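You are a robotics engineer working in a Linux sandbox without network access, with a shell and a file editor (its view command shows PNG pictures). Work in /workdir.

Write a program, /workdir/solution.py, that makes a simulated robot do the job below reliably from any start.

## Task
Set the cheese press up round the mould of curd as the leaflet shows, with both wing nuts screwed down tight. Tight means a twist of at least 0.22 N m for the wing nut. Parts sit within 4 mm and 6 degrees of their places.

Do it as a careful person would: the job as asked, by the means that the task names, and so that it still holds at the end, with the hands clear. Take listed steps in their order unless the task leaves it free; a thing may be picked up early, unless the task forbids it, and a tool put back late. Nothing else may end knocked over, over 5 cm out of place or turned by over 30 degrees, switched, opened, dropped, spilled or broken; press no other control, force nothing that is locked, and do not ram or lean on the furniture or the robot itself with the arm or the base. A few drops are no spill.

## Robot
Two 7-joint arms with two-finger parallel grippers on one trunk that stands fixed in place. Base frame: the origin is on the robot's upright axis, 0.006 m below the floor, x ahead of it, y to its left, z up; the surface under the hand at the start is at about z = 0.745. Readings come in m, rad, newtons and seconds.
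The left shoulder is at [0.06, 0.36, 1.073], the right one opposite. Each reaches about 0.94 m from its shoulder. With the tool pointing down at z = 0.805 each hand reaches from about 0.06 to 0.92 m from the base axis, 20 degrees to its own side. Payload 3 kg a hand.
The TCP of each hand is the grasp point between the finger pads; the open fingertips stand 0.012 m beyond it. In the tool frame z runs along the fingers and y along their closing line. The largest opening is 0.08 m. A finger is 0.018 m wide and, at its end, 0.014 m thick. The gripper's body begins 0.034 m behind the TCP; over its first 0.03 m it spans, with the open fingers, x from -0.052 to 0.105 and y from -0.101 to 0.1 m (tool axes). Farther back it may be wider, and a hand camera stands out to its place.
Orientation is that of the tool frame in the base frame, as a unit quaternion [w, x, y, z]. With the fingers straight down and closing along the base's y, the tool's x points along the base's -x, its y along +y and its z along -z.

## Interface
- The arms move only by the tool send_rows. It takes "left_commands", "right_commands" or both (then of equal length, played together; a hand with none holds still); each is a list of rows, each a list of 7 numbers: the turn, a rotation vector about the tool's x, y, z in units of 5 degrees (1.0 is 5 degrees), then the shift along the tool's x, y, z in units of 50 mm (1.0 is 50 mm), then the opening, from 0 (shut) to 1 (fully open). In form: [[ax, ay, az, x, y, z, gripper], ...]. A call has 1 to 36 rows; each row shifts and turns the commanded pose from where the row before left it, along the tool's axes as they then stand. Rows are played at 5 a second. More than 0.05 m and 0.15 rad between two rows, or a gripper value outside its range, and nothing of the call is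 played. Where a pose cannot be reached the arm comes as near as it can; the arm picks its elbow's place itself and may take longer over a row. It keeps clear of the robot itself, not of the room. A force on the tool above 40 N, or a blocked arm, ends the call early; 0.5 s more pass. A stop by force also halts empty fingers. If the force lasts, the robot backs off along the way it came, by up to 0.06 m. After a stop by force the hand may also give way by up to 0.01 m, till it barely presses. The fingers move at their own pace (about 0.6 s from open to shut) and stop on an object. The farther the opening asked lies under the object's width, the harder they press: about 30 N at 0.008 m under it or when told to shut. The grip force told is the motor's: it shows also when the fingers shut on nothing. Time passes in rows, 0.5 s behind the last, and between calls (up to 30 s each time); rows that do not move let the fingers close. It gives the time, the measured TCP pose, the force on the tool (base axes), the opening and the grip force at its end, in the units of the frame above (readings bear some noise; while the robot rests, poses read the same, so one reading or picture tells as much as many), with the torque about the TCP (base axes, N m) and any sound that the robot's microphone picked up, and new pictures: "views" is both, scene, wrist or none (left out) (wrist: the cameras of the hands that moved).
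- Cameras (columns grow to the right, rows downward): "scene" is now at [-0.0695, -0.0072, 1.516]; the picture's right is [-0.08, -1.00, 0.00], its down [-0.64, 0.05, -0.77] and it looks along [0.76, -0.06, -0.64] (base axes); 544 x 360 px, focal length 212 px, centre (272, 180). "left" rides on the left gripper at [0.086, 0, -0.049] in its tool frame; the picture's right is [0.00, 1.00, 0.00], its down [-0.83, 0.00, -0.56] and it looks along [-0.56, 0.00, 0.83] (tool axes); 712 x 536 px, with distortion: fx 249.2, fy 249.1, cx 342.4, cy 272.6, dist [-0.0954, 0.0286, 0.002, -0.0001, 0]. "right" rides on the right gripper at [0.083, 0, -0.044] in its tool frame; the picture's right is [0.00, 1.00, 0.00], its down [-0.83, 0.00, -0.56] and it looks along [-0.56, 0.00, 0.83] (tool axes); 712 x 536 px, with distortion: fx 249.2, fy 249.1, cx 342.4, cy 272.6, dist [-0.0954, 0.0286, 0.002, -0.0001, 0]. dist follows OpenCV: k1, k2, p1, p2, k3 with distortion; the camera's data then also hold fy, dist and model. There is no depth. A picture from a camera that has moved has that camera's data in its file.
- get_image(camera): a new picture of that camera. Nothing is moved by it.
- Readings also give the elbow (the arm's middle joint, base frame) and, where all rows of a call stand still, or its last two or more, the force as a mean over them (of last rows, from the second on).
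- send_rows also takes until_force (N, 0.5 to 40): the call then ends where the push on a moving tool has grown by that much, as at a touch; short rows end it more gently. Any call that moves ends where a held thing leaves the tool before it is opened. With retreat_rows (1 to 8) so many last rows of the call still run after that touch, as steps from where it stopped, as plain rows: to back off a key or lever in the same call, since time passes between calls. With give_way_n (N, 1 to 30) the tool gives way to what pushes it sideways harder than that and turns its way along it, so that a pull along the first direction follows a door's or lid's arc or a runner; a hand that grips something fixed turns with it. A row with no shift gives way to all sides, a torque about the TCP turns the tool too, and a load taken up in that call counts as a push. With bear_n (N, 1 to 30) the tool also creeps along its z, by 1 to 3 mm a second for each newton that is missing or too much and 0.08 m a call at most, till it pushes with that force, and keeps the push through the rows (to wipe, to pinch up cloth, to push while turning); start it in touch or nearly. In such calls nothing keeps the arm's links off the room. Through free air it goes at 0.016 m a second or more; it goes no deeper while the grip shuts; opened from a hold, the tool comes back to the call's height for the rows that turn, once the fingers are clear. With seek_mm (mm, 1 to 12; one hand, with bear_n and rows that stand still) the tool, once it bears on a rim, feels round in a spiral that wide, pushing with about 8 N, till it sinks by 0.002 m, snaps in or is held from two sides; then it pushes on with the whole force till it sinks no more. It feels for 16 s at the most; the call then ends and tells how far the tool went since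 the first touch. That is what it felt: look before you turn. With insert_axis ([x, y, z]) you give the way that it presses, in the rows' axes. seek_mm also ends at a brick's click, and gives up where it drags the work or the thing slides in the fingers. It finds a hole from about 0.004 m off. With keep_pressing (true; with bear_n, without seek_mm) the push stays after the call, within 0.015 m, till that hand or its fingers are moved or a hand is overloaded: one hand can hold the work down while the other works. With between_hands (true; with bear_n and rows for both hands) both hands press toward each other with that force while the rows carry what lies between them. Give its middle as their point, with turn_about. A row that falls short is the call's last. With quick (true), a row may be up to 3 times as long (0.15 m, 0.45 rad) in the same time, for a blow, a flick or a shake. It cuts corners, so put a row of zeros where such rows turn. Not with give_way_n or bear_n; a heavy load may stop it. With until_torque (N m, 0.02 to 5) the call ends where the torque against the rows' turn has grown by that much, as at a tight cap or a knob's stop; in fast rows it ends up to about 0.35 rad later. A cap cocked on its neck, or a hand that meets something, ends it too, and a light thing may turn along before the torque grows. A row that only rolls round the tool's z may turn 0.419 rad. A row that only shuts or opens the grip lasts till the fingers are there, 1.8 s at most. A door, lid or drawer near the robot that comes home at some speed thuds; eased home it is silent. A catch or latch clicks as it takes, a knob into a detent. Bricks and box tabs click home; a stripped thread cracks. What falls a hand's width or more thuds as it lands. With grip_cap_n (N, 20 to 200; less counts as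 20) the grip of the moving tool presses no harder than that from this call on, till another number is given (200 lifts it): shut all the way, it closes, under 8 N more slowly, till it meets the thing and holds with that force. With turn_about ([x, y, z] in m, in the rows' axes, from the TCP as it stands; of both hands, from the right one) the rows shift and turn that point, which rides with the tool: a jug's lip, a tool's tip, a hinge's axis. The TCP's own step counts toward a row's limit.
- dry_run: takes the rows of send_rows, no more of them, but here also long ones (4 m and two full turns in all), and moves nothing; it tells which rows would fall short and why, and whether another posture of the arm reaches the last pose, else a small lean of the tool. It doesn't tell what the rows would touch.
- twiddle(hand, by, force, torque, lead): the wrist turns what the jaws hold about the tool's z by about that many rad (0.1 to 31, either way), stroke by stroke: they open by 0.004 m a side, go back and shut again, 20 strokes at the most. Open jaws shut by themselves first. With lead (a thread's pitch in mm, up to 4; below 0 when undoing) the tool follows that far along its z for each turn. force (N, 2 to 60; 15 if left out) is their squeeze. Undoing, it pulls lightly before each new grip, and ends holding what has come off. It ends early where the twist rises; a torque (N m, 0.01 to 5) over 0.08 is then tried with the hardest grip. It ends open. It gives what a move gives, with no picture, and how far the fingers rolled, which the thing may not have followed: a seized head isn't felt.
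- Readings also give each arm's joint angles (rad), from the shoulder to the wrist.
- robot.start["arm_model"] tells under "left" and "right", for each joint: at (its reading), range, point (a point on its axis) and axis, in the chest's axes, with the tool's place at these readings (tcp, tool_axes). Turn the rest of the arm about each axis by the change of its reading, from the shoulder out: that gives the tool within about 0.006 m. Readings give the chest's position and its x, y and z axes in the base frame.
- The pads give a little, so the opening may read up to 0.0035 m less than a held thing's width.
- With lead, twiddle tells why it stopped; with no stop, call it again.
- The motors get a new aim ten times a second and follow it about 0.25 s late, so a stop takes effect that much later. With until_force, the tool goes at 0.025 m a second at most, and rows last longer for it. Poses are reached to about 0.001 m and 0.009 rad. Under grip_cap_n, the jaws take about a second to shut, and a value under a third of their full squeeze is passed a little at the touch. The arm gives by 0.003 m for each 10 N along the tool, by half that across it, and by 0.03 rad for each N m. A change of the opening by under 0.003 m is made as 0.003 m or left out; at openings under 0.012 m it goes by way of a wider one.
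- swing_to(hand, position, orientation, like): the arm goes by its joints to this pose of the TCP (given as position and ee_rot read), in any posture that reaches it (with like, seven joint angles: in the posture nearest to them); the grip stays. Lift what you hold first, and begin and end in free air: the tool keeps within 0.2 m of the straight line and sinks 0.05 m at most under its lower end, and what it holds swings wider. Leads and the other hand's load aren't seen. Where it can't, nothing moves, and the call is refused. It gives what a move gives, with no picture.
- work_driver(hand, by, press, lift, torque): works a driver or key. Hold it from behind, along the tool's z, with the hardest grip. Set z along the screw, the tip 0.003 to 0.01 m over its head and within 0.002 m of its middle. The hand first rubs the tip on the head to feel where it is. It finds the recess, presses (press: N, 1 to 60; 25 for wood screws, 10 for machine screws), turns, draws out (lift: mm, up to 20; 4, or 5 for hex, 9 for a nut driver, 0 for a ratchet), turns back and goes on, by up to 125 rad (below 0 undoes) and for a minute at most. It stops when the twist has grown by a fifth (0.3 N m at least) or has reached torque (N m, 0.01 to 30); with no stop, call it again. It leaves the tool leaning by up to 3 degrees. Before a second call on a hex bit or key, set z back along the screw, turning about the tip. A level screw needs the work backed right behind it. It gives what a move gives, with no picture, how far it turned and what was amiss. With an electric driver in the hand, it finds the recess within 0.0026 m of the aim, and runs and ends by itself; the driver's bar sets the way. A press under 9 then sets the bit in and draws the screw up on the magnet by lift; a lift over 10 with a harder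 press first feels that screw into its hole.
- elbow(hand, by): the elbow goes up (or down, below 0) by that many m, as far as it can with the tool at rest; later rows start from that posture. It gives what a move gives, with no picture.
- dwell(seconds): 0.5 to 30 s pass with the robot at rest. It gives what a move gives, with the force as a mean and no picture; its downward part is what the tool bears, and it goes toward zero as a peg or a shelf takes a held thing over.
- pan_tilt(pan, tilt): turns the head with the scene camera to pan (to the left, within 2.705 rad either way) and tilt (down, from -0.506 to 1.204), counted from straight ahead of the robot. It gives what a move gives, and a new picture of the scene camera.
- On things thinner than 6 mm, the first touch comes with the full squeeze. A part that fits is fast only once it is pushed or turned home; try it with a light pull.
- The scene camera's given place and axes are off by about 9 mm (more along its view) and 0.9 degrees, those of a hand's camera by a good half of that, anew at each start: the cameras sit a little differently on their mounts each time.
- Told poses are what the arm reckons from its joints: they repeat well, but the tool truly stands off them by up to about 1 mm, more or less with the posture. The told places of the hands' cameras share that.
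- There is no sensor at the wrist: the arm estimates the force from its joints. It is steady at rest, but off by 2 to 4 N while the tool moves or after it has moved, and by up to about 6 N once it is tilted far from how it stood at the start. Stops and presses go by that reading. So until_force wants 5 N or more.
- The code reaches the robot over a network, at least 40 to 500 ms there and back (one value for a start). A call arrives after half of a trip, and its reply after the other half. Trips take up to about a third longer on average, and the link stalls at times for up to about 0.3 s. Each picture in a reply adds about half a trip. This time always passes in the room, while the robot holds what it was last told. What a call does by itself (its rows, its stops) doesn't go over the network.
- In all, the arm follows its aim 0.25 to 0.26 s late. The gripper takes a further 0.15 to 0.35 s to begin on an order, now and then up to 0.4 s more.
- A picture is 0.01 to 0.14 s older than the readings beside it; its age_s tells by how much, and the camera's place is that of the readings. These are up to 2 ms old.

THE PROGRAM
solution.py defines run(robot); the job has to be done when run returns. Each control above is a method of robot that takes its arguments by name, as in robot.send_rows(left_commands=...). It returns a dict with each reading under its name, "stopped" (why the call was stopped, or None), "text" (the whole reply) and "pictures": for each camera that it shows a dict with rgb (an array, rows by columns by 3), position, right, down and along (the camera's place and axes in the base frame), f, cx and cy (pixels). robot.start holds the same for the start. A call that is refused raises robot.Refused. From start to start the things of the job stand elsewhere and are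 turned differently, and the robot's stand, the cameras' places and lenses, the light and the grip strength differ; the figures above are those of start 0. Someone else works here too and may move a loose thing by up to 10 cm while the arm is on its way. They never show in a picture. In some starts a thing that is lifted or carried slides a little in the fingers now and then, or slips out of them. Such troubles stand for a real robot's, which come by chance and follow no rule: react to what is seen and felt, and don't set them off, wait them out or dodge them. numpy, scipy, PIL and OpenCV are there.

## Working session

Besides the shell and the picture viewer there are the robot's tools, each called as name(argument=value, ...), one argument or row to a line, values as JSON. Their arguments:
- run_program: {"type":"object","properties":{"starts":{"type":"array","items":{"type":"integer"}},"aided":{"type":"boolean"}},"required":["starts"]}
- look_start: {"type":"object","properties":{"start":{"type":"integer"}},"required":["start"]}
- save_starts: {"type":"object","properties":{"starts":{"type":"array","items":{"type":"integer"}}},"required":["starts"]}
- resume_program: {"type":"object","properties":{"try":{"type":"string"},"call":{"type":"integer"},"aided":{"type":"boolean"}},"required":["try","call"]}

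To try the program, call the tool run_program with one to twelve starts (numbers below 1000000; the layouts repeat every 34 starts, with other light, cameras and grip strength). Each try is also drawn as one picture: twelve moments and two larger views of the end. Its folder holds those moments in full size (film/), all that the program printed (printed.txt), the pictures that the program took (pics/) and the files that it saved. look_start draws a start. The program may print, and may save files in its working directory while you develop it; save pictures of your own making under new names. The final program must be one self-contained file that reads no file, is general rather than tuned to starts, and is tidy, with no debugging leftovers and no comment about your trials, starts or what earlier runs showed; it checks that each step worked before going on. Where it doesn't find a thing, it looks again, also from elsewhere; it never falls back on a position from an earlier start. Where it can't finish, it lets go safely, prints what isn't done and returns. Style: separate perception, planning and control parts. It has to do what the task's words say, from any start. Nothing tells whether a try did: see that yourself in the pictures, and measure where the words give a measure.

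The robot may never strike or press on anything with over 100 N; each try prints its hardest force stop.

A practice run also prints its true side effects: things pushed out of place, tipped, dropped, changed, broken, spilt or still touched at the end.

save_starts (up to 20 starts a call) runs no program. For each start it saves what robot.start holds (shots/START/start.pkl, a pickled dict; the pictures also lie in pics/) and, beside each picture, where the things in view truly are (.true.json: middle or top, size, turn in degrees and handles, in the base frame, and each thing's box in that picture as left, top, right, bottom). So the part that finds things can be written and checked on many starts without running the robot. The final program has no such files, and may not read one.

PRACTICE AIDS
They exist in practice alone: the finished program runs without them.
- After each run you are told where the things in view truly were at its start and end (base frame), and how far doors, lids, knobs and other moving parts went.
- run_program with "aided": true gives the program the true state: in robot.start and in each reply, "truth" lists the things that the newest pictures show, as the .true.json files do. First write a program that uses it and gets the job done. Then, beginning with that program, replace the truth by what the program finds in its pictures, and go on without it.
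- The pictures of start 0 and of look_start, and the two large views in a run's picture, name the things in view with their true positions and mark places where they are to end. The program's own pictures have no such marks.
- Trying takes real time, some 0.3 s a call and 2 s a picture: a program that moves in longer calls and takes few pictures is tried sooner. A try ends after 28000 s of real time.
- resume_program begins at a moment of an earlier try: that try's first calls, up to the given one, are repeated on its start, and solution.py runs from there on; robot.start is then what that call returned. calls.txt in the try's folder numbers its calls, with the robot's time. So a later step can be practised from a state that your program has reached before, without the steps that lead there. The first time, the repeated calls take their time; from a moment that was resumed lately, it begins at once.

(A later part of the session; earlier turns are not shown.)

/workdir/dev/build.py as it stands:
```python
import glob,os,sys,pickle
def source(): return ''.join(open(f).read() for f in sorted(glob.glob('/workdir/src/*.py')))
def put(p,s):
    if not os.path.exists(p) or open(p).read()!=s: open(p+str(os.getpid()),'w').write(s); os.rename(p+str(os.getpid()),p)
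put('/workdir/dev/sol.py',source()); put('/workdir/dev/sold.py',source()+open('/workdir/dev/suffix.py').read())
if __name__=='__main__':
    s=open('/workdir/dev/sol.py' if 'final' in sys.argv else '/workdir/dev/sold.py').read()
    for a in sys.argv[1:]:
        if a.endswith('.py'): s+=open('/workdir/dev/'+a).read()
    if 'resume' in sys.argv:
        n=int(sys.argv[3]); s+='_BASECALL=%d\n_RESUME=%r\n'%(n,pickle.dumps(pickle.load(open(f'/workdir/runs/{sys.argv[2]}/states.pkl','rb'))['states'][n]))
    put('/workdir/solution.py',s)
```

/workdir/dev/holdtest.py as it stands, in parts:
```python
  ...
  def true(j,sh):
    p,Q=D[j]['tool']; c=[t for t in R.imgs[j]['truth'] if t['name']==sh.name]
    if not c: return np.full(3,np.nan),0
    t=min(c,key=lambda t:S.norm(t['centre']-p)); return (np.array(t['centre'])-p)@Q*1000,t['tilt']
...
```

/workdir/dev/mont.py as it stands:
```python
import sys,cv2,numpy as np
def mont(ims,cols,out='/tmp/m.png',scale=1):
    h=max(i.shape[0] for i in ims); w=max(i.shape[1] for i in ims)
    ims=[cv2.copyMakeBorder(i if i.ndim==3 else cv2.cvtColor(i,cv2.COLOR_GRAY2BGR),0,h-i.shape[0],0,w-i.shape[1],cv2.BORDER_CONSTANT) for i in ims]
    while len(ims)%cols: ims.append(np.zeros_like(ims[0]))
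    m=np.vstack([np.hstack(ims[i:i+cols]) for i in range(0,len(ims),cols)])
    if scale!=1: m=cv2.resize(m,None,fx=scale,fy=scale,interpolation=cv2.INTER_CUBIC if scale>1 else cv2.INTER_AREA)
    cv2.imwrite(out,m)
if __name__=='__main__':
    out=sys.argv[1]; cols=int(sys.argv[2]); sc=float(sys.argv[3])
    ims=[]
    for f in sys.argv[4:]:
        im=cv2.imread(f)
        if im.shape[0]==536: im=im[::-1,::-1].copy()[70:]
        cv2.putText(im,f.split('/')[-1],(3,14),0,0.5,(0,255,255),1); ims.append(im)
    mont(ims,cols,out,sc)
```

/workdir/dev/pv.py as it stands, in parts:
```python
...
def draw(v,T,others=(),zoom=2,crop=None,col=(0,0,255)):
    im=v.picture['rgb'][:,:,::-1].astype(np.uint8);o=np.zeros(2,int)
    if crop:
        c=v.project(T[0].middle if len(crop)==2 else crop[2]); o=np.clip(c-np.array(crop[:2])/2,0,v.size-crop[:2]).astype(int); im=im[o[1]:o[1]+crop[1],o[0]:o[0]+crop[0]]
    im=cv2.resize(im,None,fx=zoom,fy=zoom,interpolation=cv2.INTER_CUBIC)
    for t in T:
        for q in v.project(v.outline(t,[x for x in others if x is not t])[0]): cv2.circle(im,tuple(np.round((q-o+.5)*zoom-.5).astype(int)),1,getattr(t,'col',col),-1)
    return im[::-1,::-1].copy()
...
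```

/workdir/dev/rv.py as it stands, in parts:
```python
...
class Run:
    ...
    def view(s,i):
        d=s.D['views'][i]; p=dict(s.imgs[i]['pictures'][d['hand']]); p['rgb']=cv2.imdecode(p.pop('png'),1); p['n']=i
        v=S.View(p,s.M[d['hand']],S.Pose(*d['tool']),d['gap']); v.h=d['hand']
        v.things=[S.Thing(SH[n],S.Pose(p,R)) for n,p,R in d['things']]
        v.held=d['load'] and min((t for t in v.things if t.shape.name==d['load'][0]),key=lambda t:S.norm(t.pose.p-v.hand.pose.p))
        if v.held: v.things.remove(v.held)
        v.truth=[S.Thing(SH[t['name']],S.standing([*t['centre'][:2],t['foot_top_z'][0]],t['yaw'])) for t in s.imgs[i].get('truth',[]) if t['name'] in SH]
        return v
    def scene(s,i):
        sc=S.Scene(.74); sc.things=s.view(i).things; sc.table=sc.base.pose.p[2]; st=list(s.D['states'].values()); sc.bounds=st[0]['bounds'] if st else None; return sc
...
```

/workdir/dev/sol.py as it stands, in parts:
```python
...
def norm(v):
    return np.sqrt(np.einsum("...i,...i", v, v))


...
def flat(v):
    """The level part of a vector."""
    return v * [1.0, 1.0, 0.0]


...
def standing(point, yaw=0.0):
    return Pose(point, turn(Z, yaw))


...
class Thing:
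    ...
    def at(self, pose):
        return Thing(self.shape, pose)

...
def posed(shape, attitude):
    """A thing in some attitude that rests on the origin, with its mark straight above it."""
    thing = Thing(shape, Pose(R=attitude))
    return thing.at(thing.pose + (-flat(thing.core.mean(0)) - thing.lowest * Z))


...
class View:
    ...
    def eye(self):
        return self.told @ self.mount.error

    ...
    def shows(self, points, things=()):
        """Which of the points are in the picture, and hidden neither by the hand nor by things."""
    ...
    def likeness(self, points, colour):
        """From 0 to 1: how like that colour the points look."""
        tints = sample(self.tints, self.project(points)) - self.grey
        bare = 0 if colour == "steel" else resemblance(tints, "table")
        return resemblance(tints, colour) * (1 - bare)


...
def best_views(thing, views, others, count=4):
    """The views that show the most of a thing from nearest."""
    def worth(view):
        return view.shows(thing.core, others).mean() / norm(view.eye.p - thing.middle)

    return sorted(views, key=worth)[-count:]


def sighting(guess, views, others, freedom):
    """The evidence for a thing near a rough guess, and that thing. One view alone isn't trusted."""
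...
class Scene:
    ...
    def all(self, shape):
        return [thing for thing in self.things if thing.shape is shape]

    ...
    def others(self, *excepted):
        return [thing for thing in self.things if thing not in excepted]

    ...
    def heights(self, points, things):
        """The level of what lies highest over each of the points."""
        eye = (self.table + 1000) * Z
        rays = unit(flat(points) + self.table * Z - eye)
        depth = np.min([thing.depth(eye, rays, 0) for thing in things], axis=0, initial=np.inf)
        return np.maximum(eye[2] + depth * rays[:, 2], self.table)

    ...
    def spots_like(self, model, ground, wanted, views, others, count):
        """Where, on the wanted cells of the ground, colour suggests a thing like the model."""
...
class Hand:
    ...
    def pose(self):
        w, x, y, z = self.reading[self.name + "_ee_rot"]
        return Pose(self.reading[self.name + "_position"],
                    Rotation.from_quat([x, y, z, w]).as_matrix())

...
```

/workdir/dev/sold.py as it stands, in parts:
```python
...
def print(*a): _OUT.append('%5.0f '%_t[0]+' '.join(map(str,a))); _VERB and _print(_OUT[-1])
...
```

View /tmp/m.png

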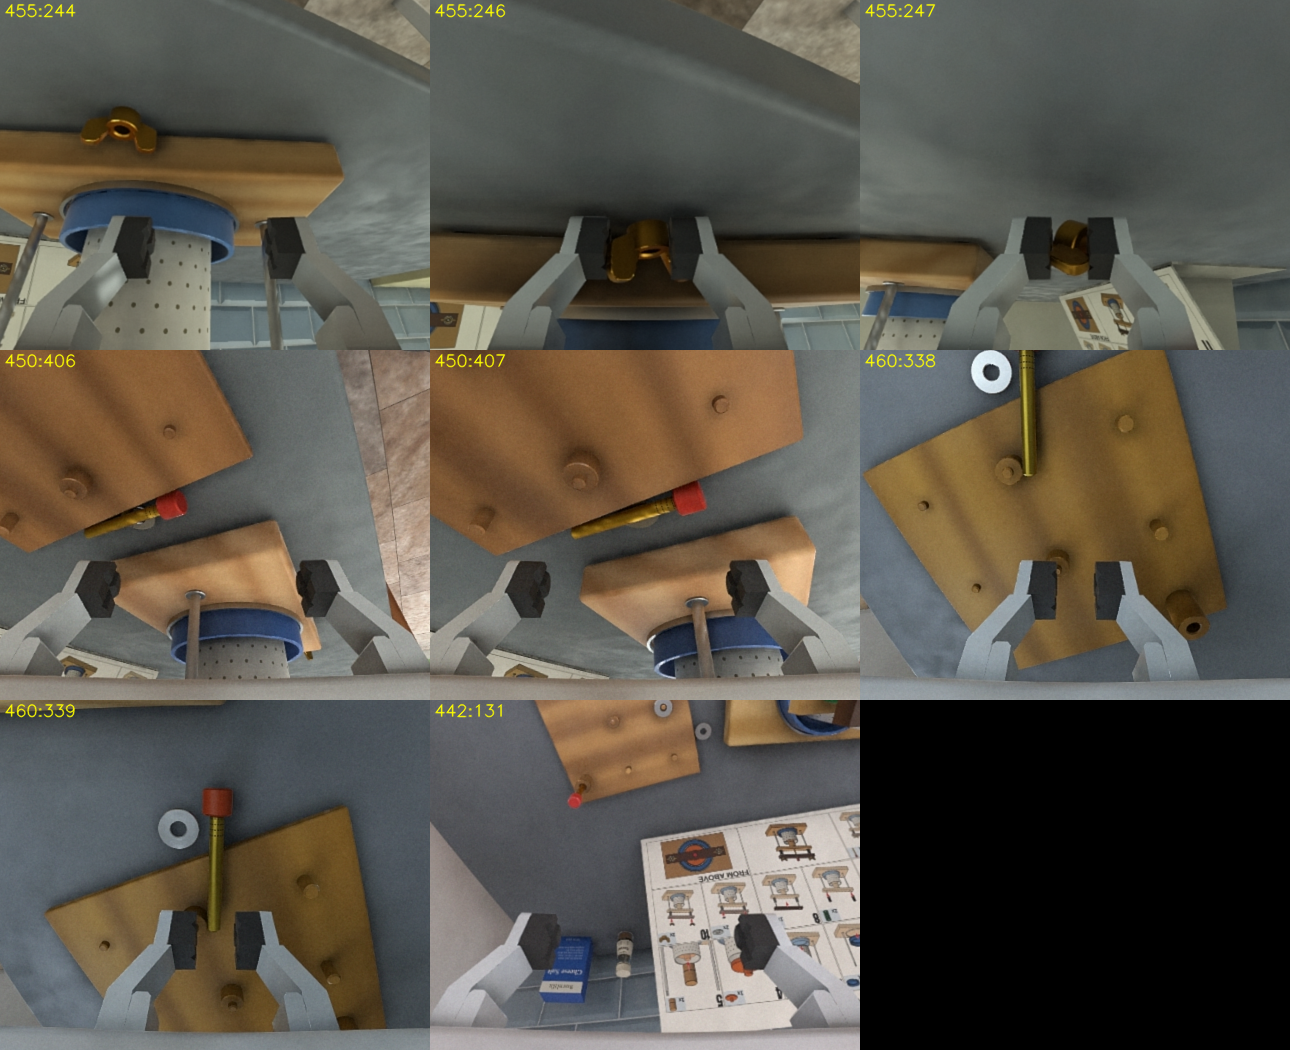

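```bash
cd /workdir/dev; cat reloc.py; for r in 450 455 460; do grep -m3 "relocate steel" ../runs/032_start$r/log.txt; done; grep -m3 "relocate wing" ../runs/032_start450/log.txt; grep "relocate press spring" ../runs/032_start446/log.txt | tail -1;  grep "relocate gauge" ../runs/032_start466/log.txt | tail -1; sed -n 1,58p ../src/c_vision.py | grep -n -A16 "^COLOURS"; sed -n 26,90p ../src/a_geometry.py
```

```text
from rv import *
CASES=[('025_start29',S.PUSHER,37),('025_start29',S.PUSHER,97),('025_start29',S.PUSHER,111),('025_start29',S.PUSHER,127),('025_start29',S.PUSHER,211),
('022_start1',None,76),('022_start9',None,90),('022_start11',None,92),('025_start23',S.NUT,179),('025_start21',S.NUT,241),('025_start28',S.BASE,94)]
out=[]
for r,sh,a in [CASES[int(i)] for i in sys.argv[1:]]:
    R=Run(r); sc=R.scene(a); after=R.view(a+13).things
    if sh is None:
        sh=max(sc.things,key=lambda t:min([S.norm(t.pose.p-x.pose.p) for x in of(after,t.shape)] or [0])).shape
    p=R.view(a-1).hand.pose.p; t=min(sc.all(sh),key=lambda t:S.norm(t.pose.p-p)); p0=t.pose
    V=[R.view(i) for i in range(a,a+13)]
    for W in (V[:10],V):
        P={x:x.pose for x in sc.things}; t0=time.time(); ok=sc.refresh(W,t)
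        print(r,a,sh.name,ok,'moved',1000*(t.pose.p-p0.p),'tilt %.0f head %.0f'%(t.pose.tilt,S.bearing(t.pose.R[:,2])),[x.shape.name for x in P if S.norm(x.pose.p-P[x].p)>.003],'%.0fs'%(time.time()-t0),flush=True)
    out+=[draw(v,[t],[],2,crop=(160,130)) for v in V[10:]]
mont(out,6)
  822   relocate steel washer [122, 131] False (0.0 0.0 0.0) 0° tilt 1  TRUEERR (3.0 72.1 234.3) yaw 0.0 tilt 0
  838   relocate steel washer [122, 134] False (0.0 0.0 0.0) 0° tilt 1  TRUEERR (3.0 72.1 234.3) yaw 0.0 tilt 0
  852   relocate steel washer [122, 137] False (0.0 0.0 0.0) 0° tilt 1  TRUEERR (3.0 72.1 234.3) yaw 0.0 tilt 0
  621   relocate steel washer [95, 104] False (0.0 0.0 0.0) 0° tilt 0  TRUEERR (5.2 93.0 237.9) yaw 0.0 tilt 0
  634   relocate steel washer [95, 107] False (0.0 0.0 0.0) 0° tilt 0  TRUEERR (5.3 92.7 237.9) yaw 0.0 tilt 0
  646   relocate steel washer [95, 110] False (0.0 0.0 0.0) 0° tilt 0  TRUEERR (5.5 92.8 237.9) yaw 0.0 tilt 0
  954   relocate steel washer [134, 143] False (0.0 0.0 0.0) 0° tilt 0  TRUEERR (5.8 76.2 234.2) yaw 0.0 tilt 0
  968   relocate steel washer [134, 146] False (0.0 0.0 0.0) 0° tilt 0  TRUEERR (5.8 76.2 234.2) yaw 0.0 tilt 0
  984   relocate steel washer [134, 149] False (0.0 0.0 0.0) 0° tilt 0  TRUEERR (5.8 76.2 234.2) yaw 0.0 tilt 0
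 1484   relocate wing nut [251, 260] False (0.0 0.0 0.0) 0° tilt 0  TRUEERR~ (36.8 -134.1 277.4) yaw 102.0 tilt 0/180
 1525   relocate wing nut [251, 263] False (0.0 0.0 0.0) 0° tilt 0  TRUEERR~ (36.9 -134.1 277.4) yaw 102.0 tilt 0/180
 1562   relocate wing nut [251, 266] True (-22.9 136.5 -263.6) 25° tilt 127  TRUEERR~ (5.6 -0.3 -1.4) yaw 102.0 tilt 127/180
  805   relocate press spring [115, 127] True (0.3 -0.3 -0.4) 0° tilt 86  TRUEERR~ (0.2 -0.6 0.5) yaw 97.0 tilt 86/90
 2361   relocate gauge pin [340, 352] True (0.7 -0.3 1.4) -0° tilt 87  TRUEERR~ (0.6 -2.2 1.2) yaw 110.0 tilt 87/87
8:COLOURS = {
9-    "table": ((-0.05, 0.0, 0.0), (0.22, 0.04, 0.045)),
10-    "wood": ((0.15, 0.25, 0.38), (0.50, 0.12, 0.21)),
11-    "oak": ((-0.05, 0.33, 0.53), (0.45, 0.13, 0.26)),
12-    "walnut": ((-0.55, 0.31, 0.22), (0.38, 0.15, 0.15)),
13-    "white": ((0.52, 0.06, 0.08), (0.30, 0.08, 0.09)),
14-    "cream": ((0.20, 0.07, 0.17), (0.45, 0.08, 0.15)),
15-    "blue": ((-0.28, -0.29, -0.36), (0.65, 0.22, 0.19)),
16-    "orange": ((0.0, 0.60, 0.78), (0.50, 0.22, 0.50)),
17-    "green": ((-0.54, -0.58, 0.49), (0.70, 0.32, 0.24)),
18-    "steel": ((0.33, 0.05, 0.04), (0.55, 0.11, 0.12)),
19-    "brass": ((-0.33, 0.34, 1.05), (0.70, 0.21, 0.40)),
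20-    "red": ((-0.25, 0.95, 0.15), (0.45, 0.32, 0.38)),
21-}
22-
23-
24-def resemblance(tints, colour):
def first(pair):
    return pair[0]


def norm(v):
    return np.sqrt(np.einsum("...i,...i", v, v))


def unit(v):
    return v / np.maximum(norm(v), 1e-12)[..., None]


def cross(a, b):
    (ax, ay, az), (bx, by, bz) = a, b
    return np.array([ay * bz - az * by, az * bx - ax * bz, ax * by - ay * bx])


def flat(v):
    """The level part of a vector."""
    return v * [1.0, 1.0, 0.0]


def spin(vector):
    return cv2.Rodrigues(np.array(vector, float))[0]


def turn(axis, degrees):
    return spin(np.radians(degrees) * np.asarray(axis, float))


def rotvec(matrix):
    return Rotation.from_matrix(matrix).as_rotvec()


def bearing(v):
    return float(np.degrees(np.arctan2(v[1], v[0])))


def heading(degrees):
    return np.array([np.cos(np.radians(degrees)), np.sin(np.radians(degrees)), 0.0])


def wrap(degrees, period=360.0):
    return (degrees + period / 2) % period - period / 2


def angle_between(a, b):
    return float(np.degrees(np.arccos(np.clip(unit(a) @ unit(b), -1, 1))))


def aligning(a, b):
    """The smallest rotation that takes direction a to direction b."""
    return turn(unit(cross(a, b)), angle_between(a, b))


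def axes_of(y, z):
    """The axes with this z, and with their y as near to this one as can be."""
    x = unit(cross(y, z))
    return np.array([x, cross(z, x), z]).T


def lattice(*axes):
    return np.stack(np.meshgrid(*axes, indexing="ij"), -1).reshape(-1, len(axes))
```

```bash
cd /workdir/dev; cat > wfind.py <<'E'
from rv import *
out=[]
for r,a,q in (('032_start450',122,(.682,-.22)),('032_start455',95,(.652,-.19)),('032_start460',134,(.711,-.229))):
    R=Run(r); sc=R.scene(a); t=max(sc.all(S.WASHER),key=lambda t:t.pose.p[2]); V=[R.view(i) for i in range(a,a+16)]; oth=sc.others(t); true=t.at(S.standing([*q,sc.table]))
    for W in (V[:10],V):
        ground=sc.GRID+sc.heights(sc.GRID,oth)[:,None]*S.Z
        sp=sc.spots_like(S.posed(S.WASHER,np.eye(3)),ground,S.norm(sc.GRID-S.flat(t.middle))<1,W,oth,30)
        print(r,[i for i,s in enumerate(sp) if S.norm(s.pose.p-true.pose.p)<.015],'%.2f'%S.sighting(true,W,oth,S.ON_ITS_SUPPORT)[0],[s.pose.p[:2] for s in sp[:4]])
    print('  ',['%.1f/%.1f'%(v.shows(true.core,oth).mean(),v.likeness(true.core,'steel').mean()) for v in V])
    out+=[draw(v,[true],[],2,crop=(100,80)) for v in S.best_views(true,V,oth,6)]
mont(out,6)
E
python wfind.py
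```

```text
032_start450 [] 1.06 [array([1.12, 0.09]), array([ 1.08, -0.19]), array([ 0.57, -0.28]), array([ 0.56, -0.31])]
032_start450 [16] 0.99 [array([1.12, 0.09]), array([ 0.68, -0.27]), array([ 1.08, -0.19]), array([ 0.57, -0.29])]
   ['0.6/0.1', '0.0/0.9', '0.0/0.0', '0.9/0.4', '1.0/0.5', '1.0/0.7', '1.0/1.0', '1.0/1.0', '1.0/0.9', '1.0/0.7', '1.0/1.0', '1.0/0.9', '1.0/0.9', '1.0/0.8', '1.0/0.9', '1.0/0.8']
032_start455 [] 1.14 [array([ 0.68, -0.24]), array([ 1.05, -0.26]), array([ 1.05, -0.17]), array([ 0.98, -0.22])]
032_start455 [] 1.01 [array([ 0.68, -0.24]), array([ 1.05, -0.17]), array([ 1.05, -0.26]), array([ 0.98, -0.22])]
   ['0.0/0.5', '0.0/1.0', '0.0/0.0', '0.1/0.0', '1.0/0.8', '1.0/0.9', '1.0/0.7', '1.0/0.8', '1.0/1.0', '1.0/1.0', '1.0/1.0', '1.0/0.9', '1.0/0.9', '1.0/0.8', '1.0/0.7', '1.0/0.9']
032_start460 [] 1.07 [array([ 0.71, -0.28]), array([ 1.12, -0.27]), array([ 0.69, -0.24]), array([ 0.65, -0.24])]
032_start460 [] 1.07 [array([ 0.71, -0.28]), array([ 0.6 , -0.32]), array([ 0.6 , -0.36]), array([ 0.6 , -0.29])]
   ['1.0/0.6', '0.0/0.9', '0.0/0.0', '0.3/0.3', '0.9/0.7', '1.0/1.0', '1.0/1.0', '1.0/0.9', '1.0/1.0', '1.0/0.8', '1.0/1.0', '1.0/1.0', '1.0/0.9', '1.0/0.9', '1.0/0.9', '1.0/0.9']
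```

View /tmp/m.png

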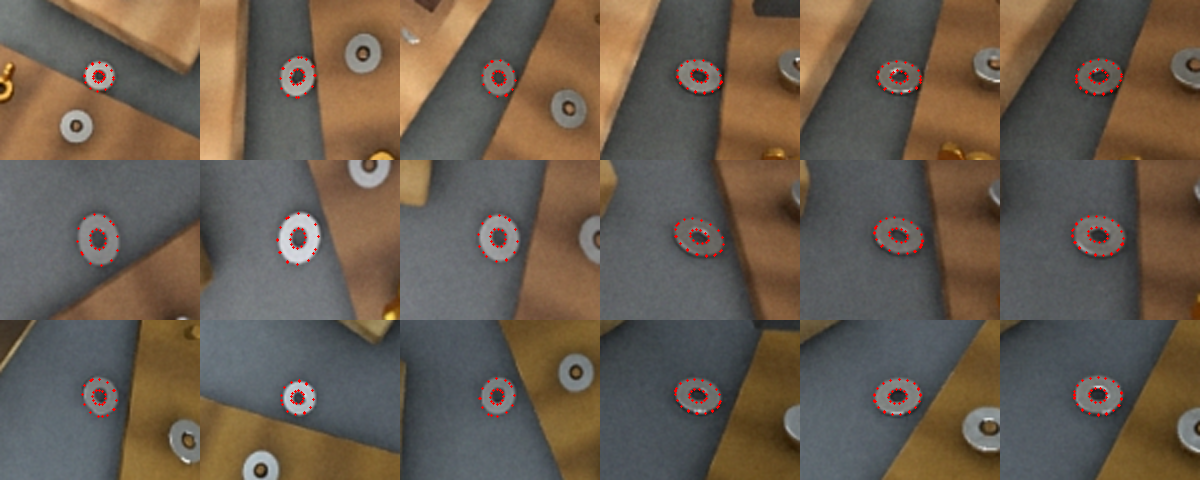

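```bash
cd /workdir; ls; ls dev src data | head -120; wc -l src/*
```

```text
data
dev
pics
runs
shots
solution.py
src
start0
data:
a0.pkl
a1.pkl
a10.pkl
a11.pkl
a2.pkl
a3.pkl
a4.pkl
a5.pkl
a6.pkl
a7.pkl
a8.pkl
a9.pkl
src_021
src_022
src_025
src_026
src_027
src_030

dev:
aimstat.py
armchk.py
ba0.py
ba1.py
bartest.py
blind.py
build.py
cal.pkl
calls.py
cam.py
cams.pkl
col.py
corr0l.npy
corr0r.npy
cov.py
cr.py
dims.py
drops.pkl
drops.py
droptest.py
droptest2.py
ds.py
dsum
ed.py
elb.py
exp1.py
fall2.py
falltest.py
fing.py
fulltest.py
h0test.py
holdtest.py
holdtest2.py
inject.py
jt.py
leaflets.pkl
lg
lib0.py
lint.py
mkdrops.py
mont.py
mounts.pkl
nutset.py
picktest.py
pintest.py
plantest.py
pv.py
rel.py
reloc.py
replay.py
resttest.py
rodtest.py
rolltest.py
rv.py
sb
sheet.py
sheet2.py
shott.pkl
shott.py
shott2.py
slides.py
sol.py
sold.py
steadytest.py
suffix.py
swiv.pkl
swiv.py
swiv2.py
t1.py
t2.py
t3.py
t4.py
t5.py
t6.py
t7.py
tints.pkl
tints.py
tl
tmpf.py
tools_truth.py
top.py
tscene.py
ub.py
ub2.py
vload.py
wfind.py
why.py
why2.py
zoom.py

src:
a_geometry.py
b_shapes.py
c_vision.py
d_scene.py
e_planning.py
f_control.py
   351 src/a_geometry.py
   102 src/b_shapes.py
   352 src/c_vision.py
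   309 src/d_scene.py
   624 src/e_planning.py
   605 src/f_control.py
  2343 total
```

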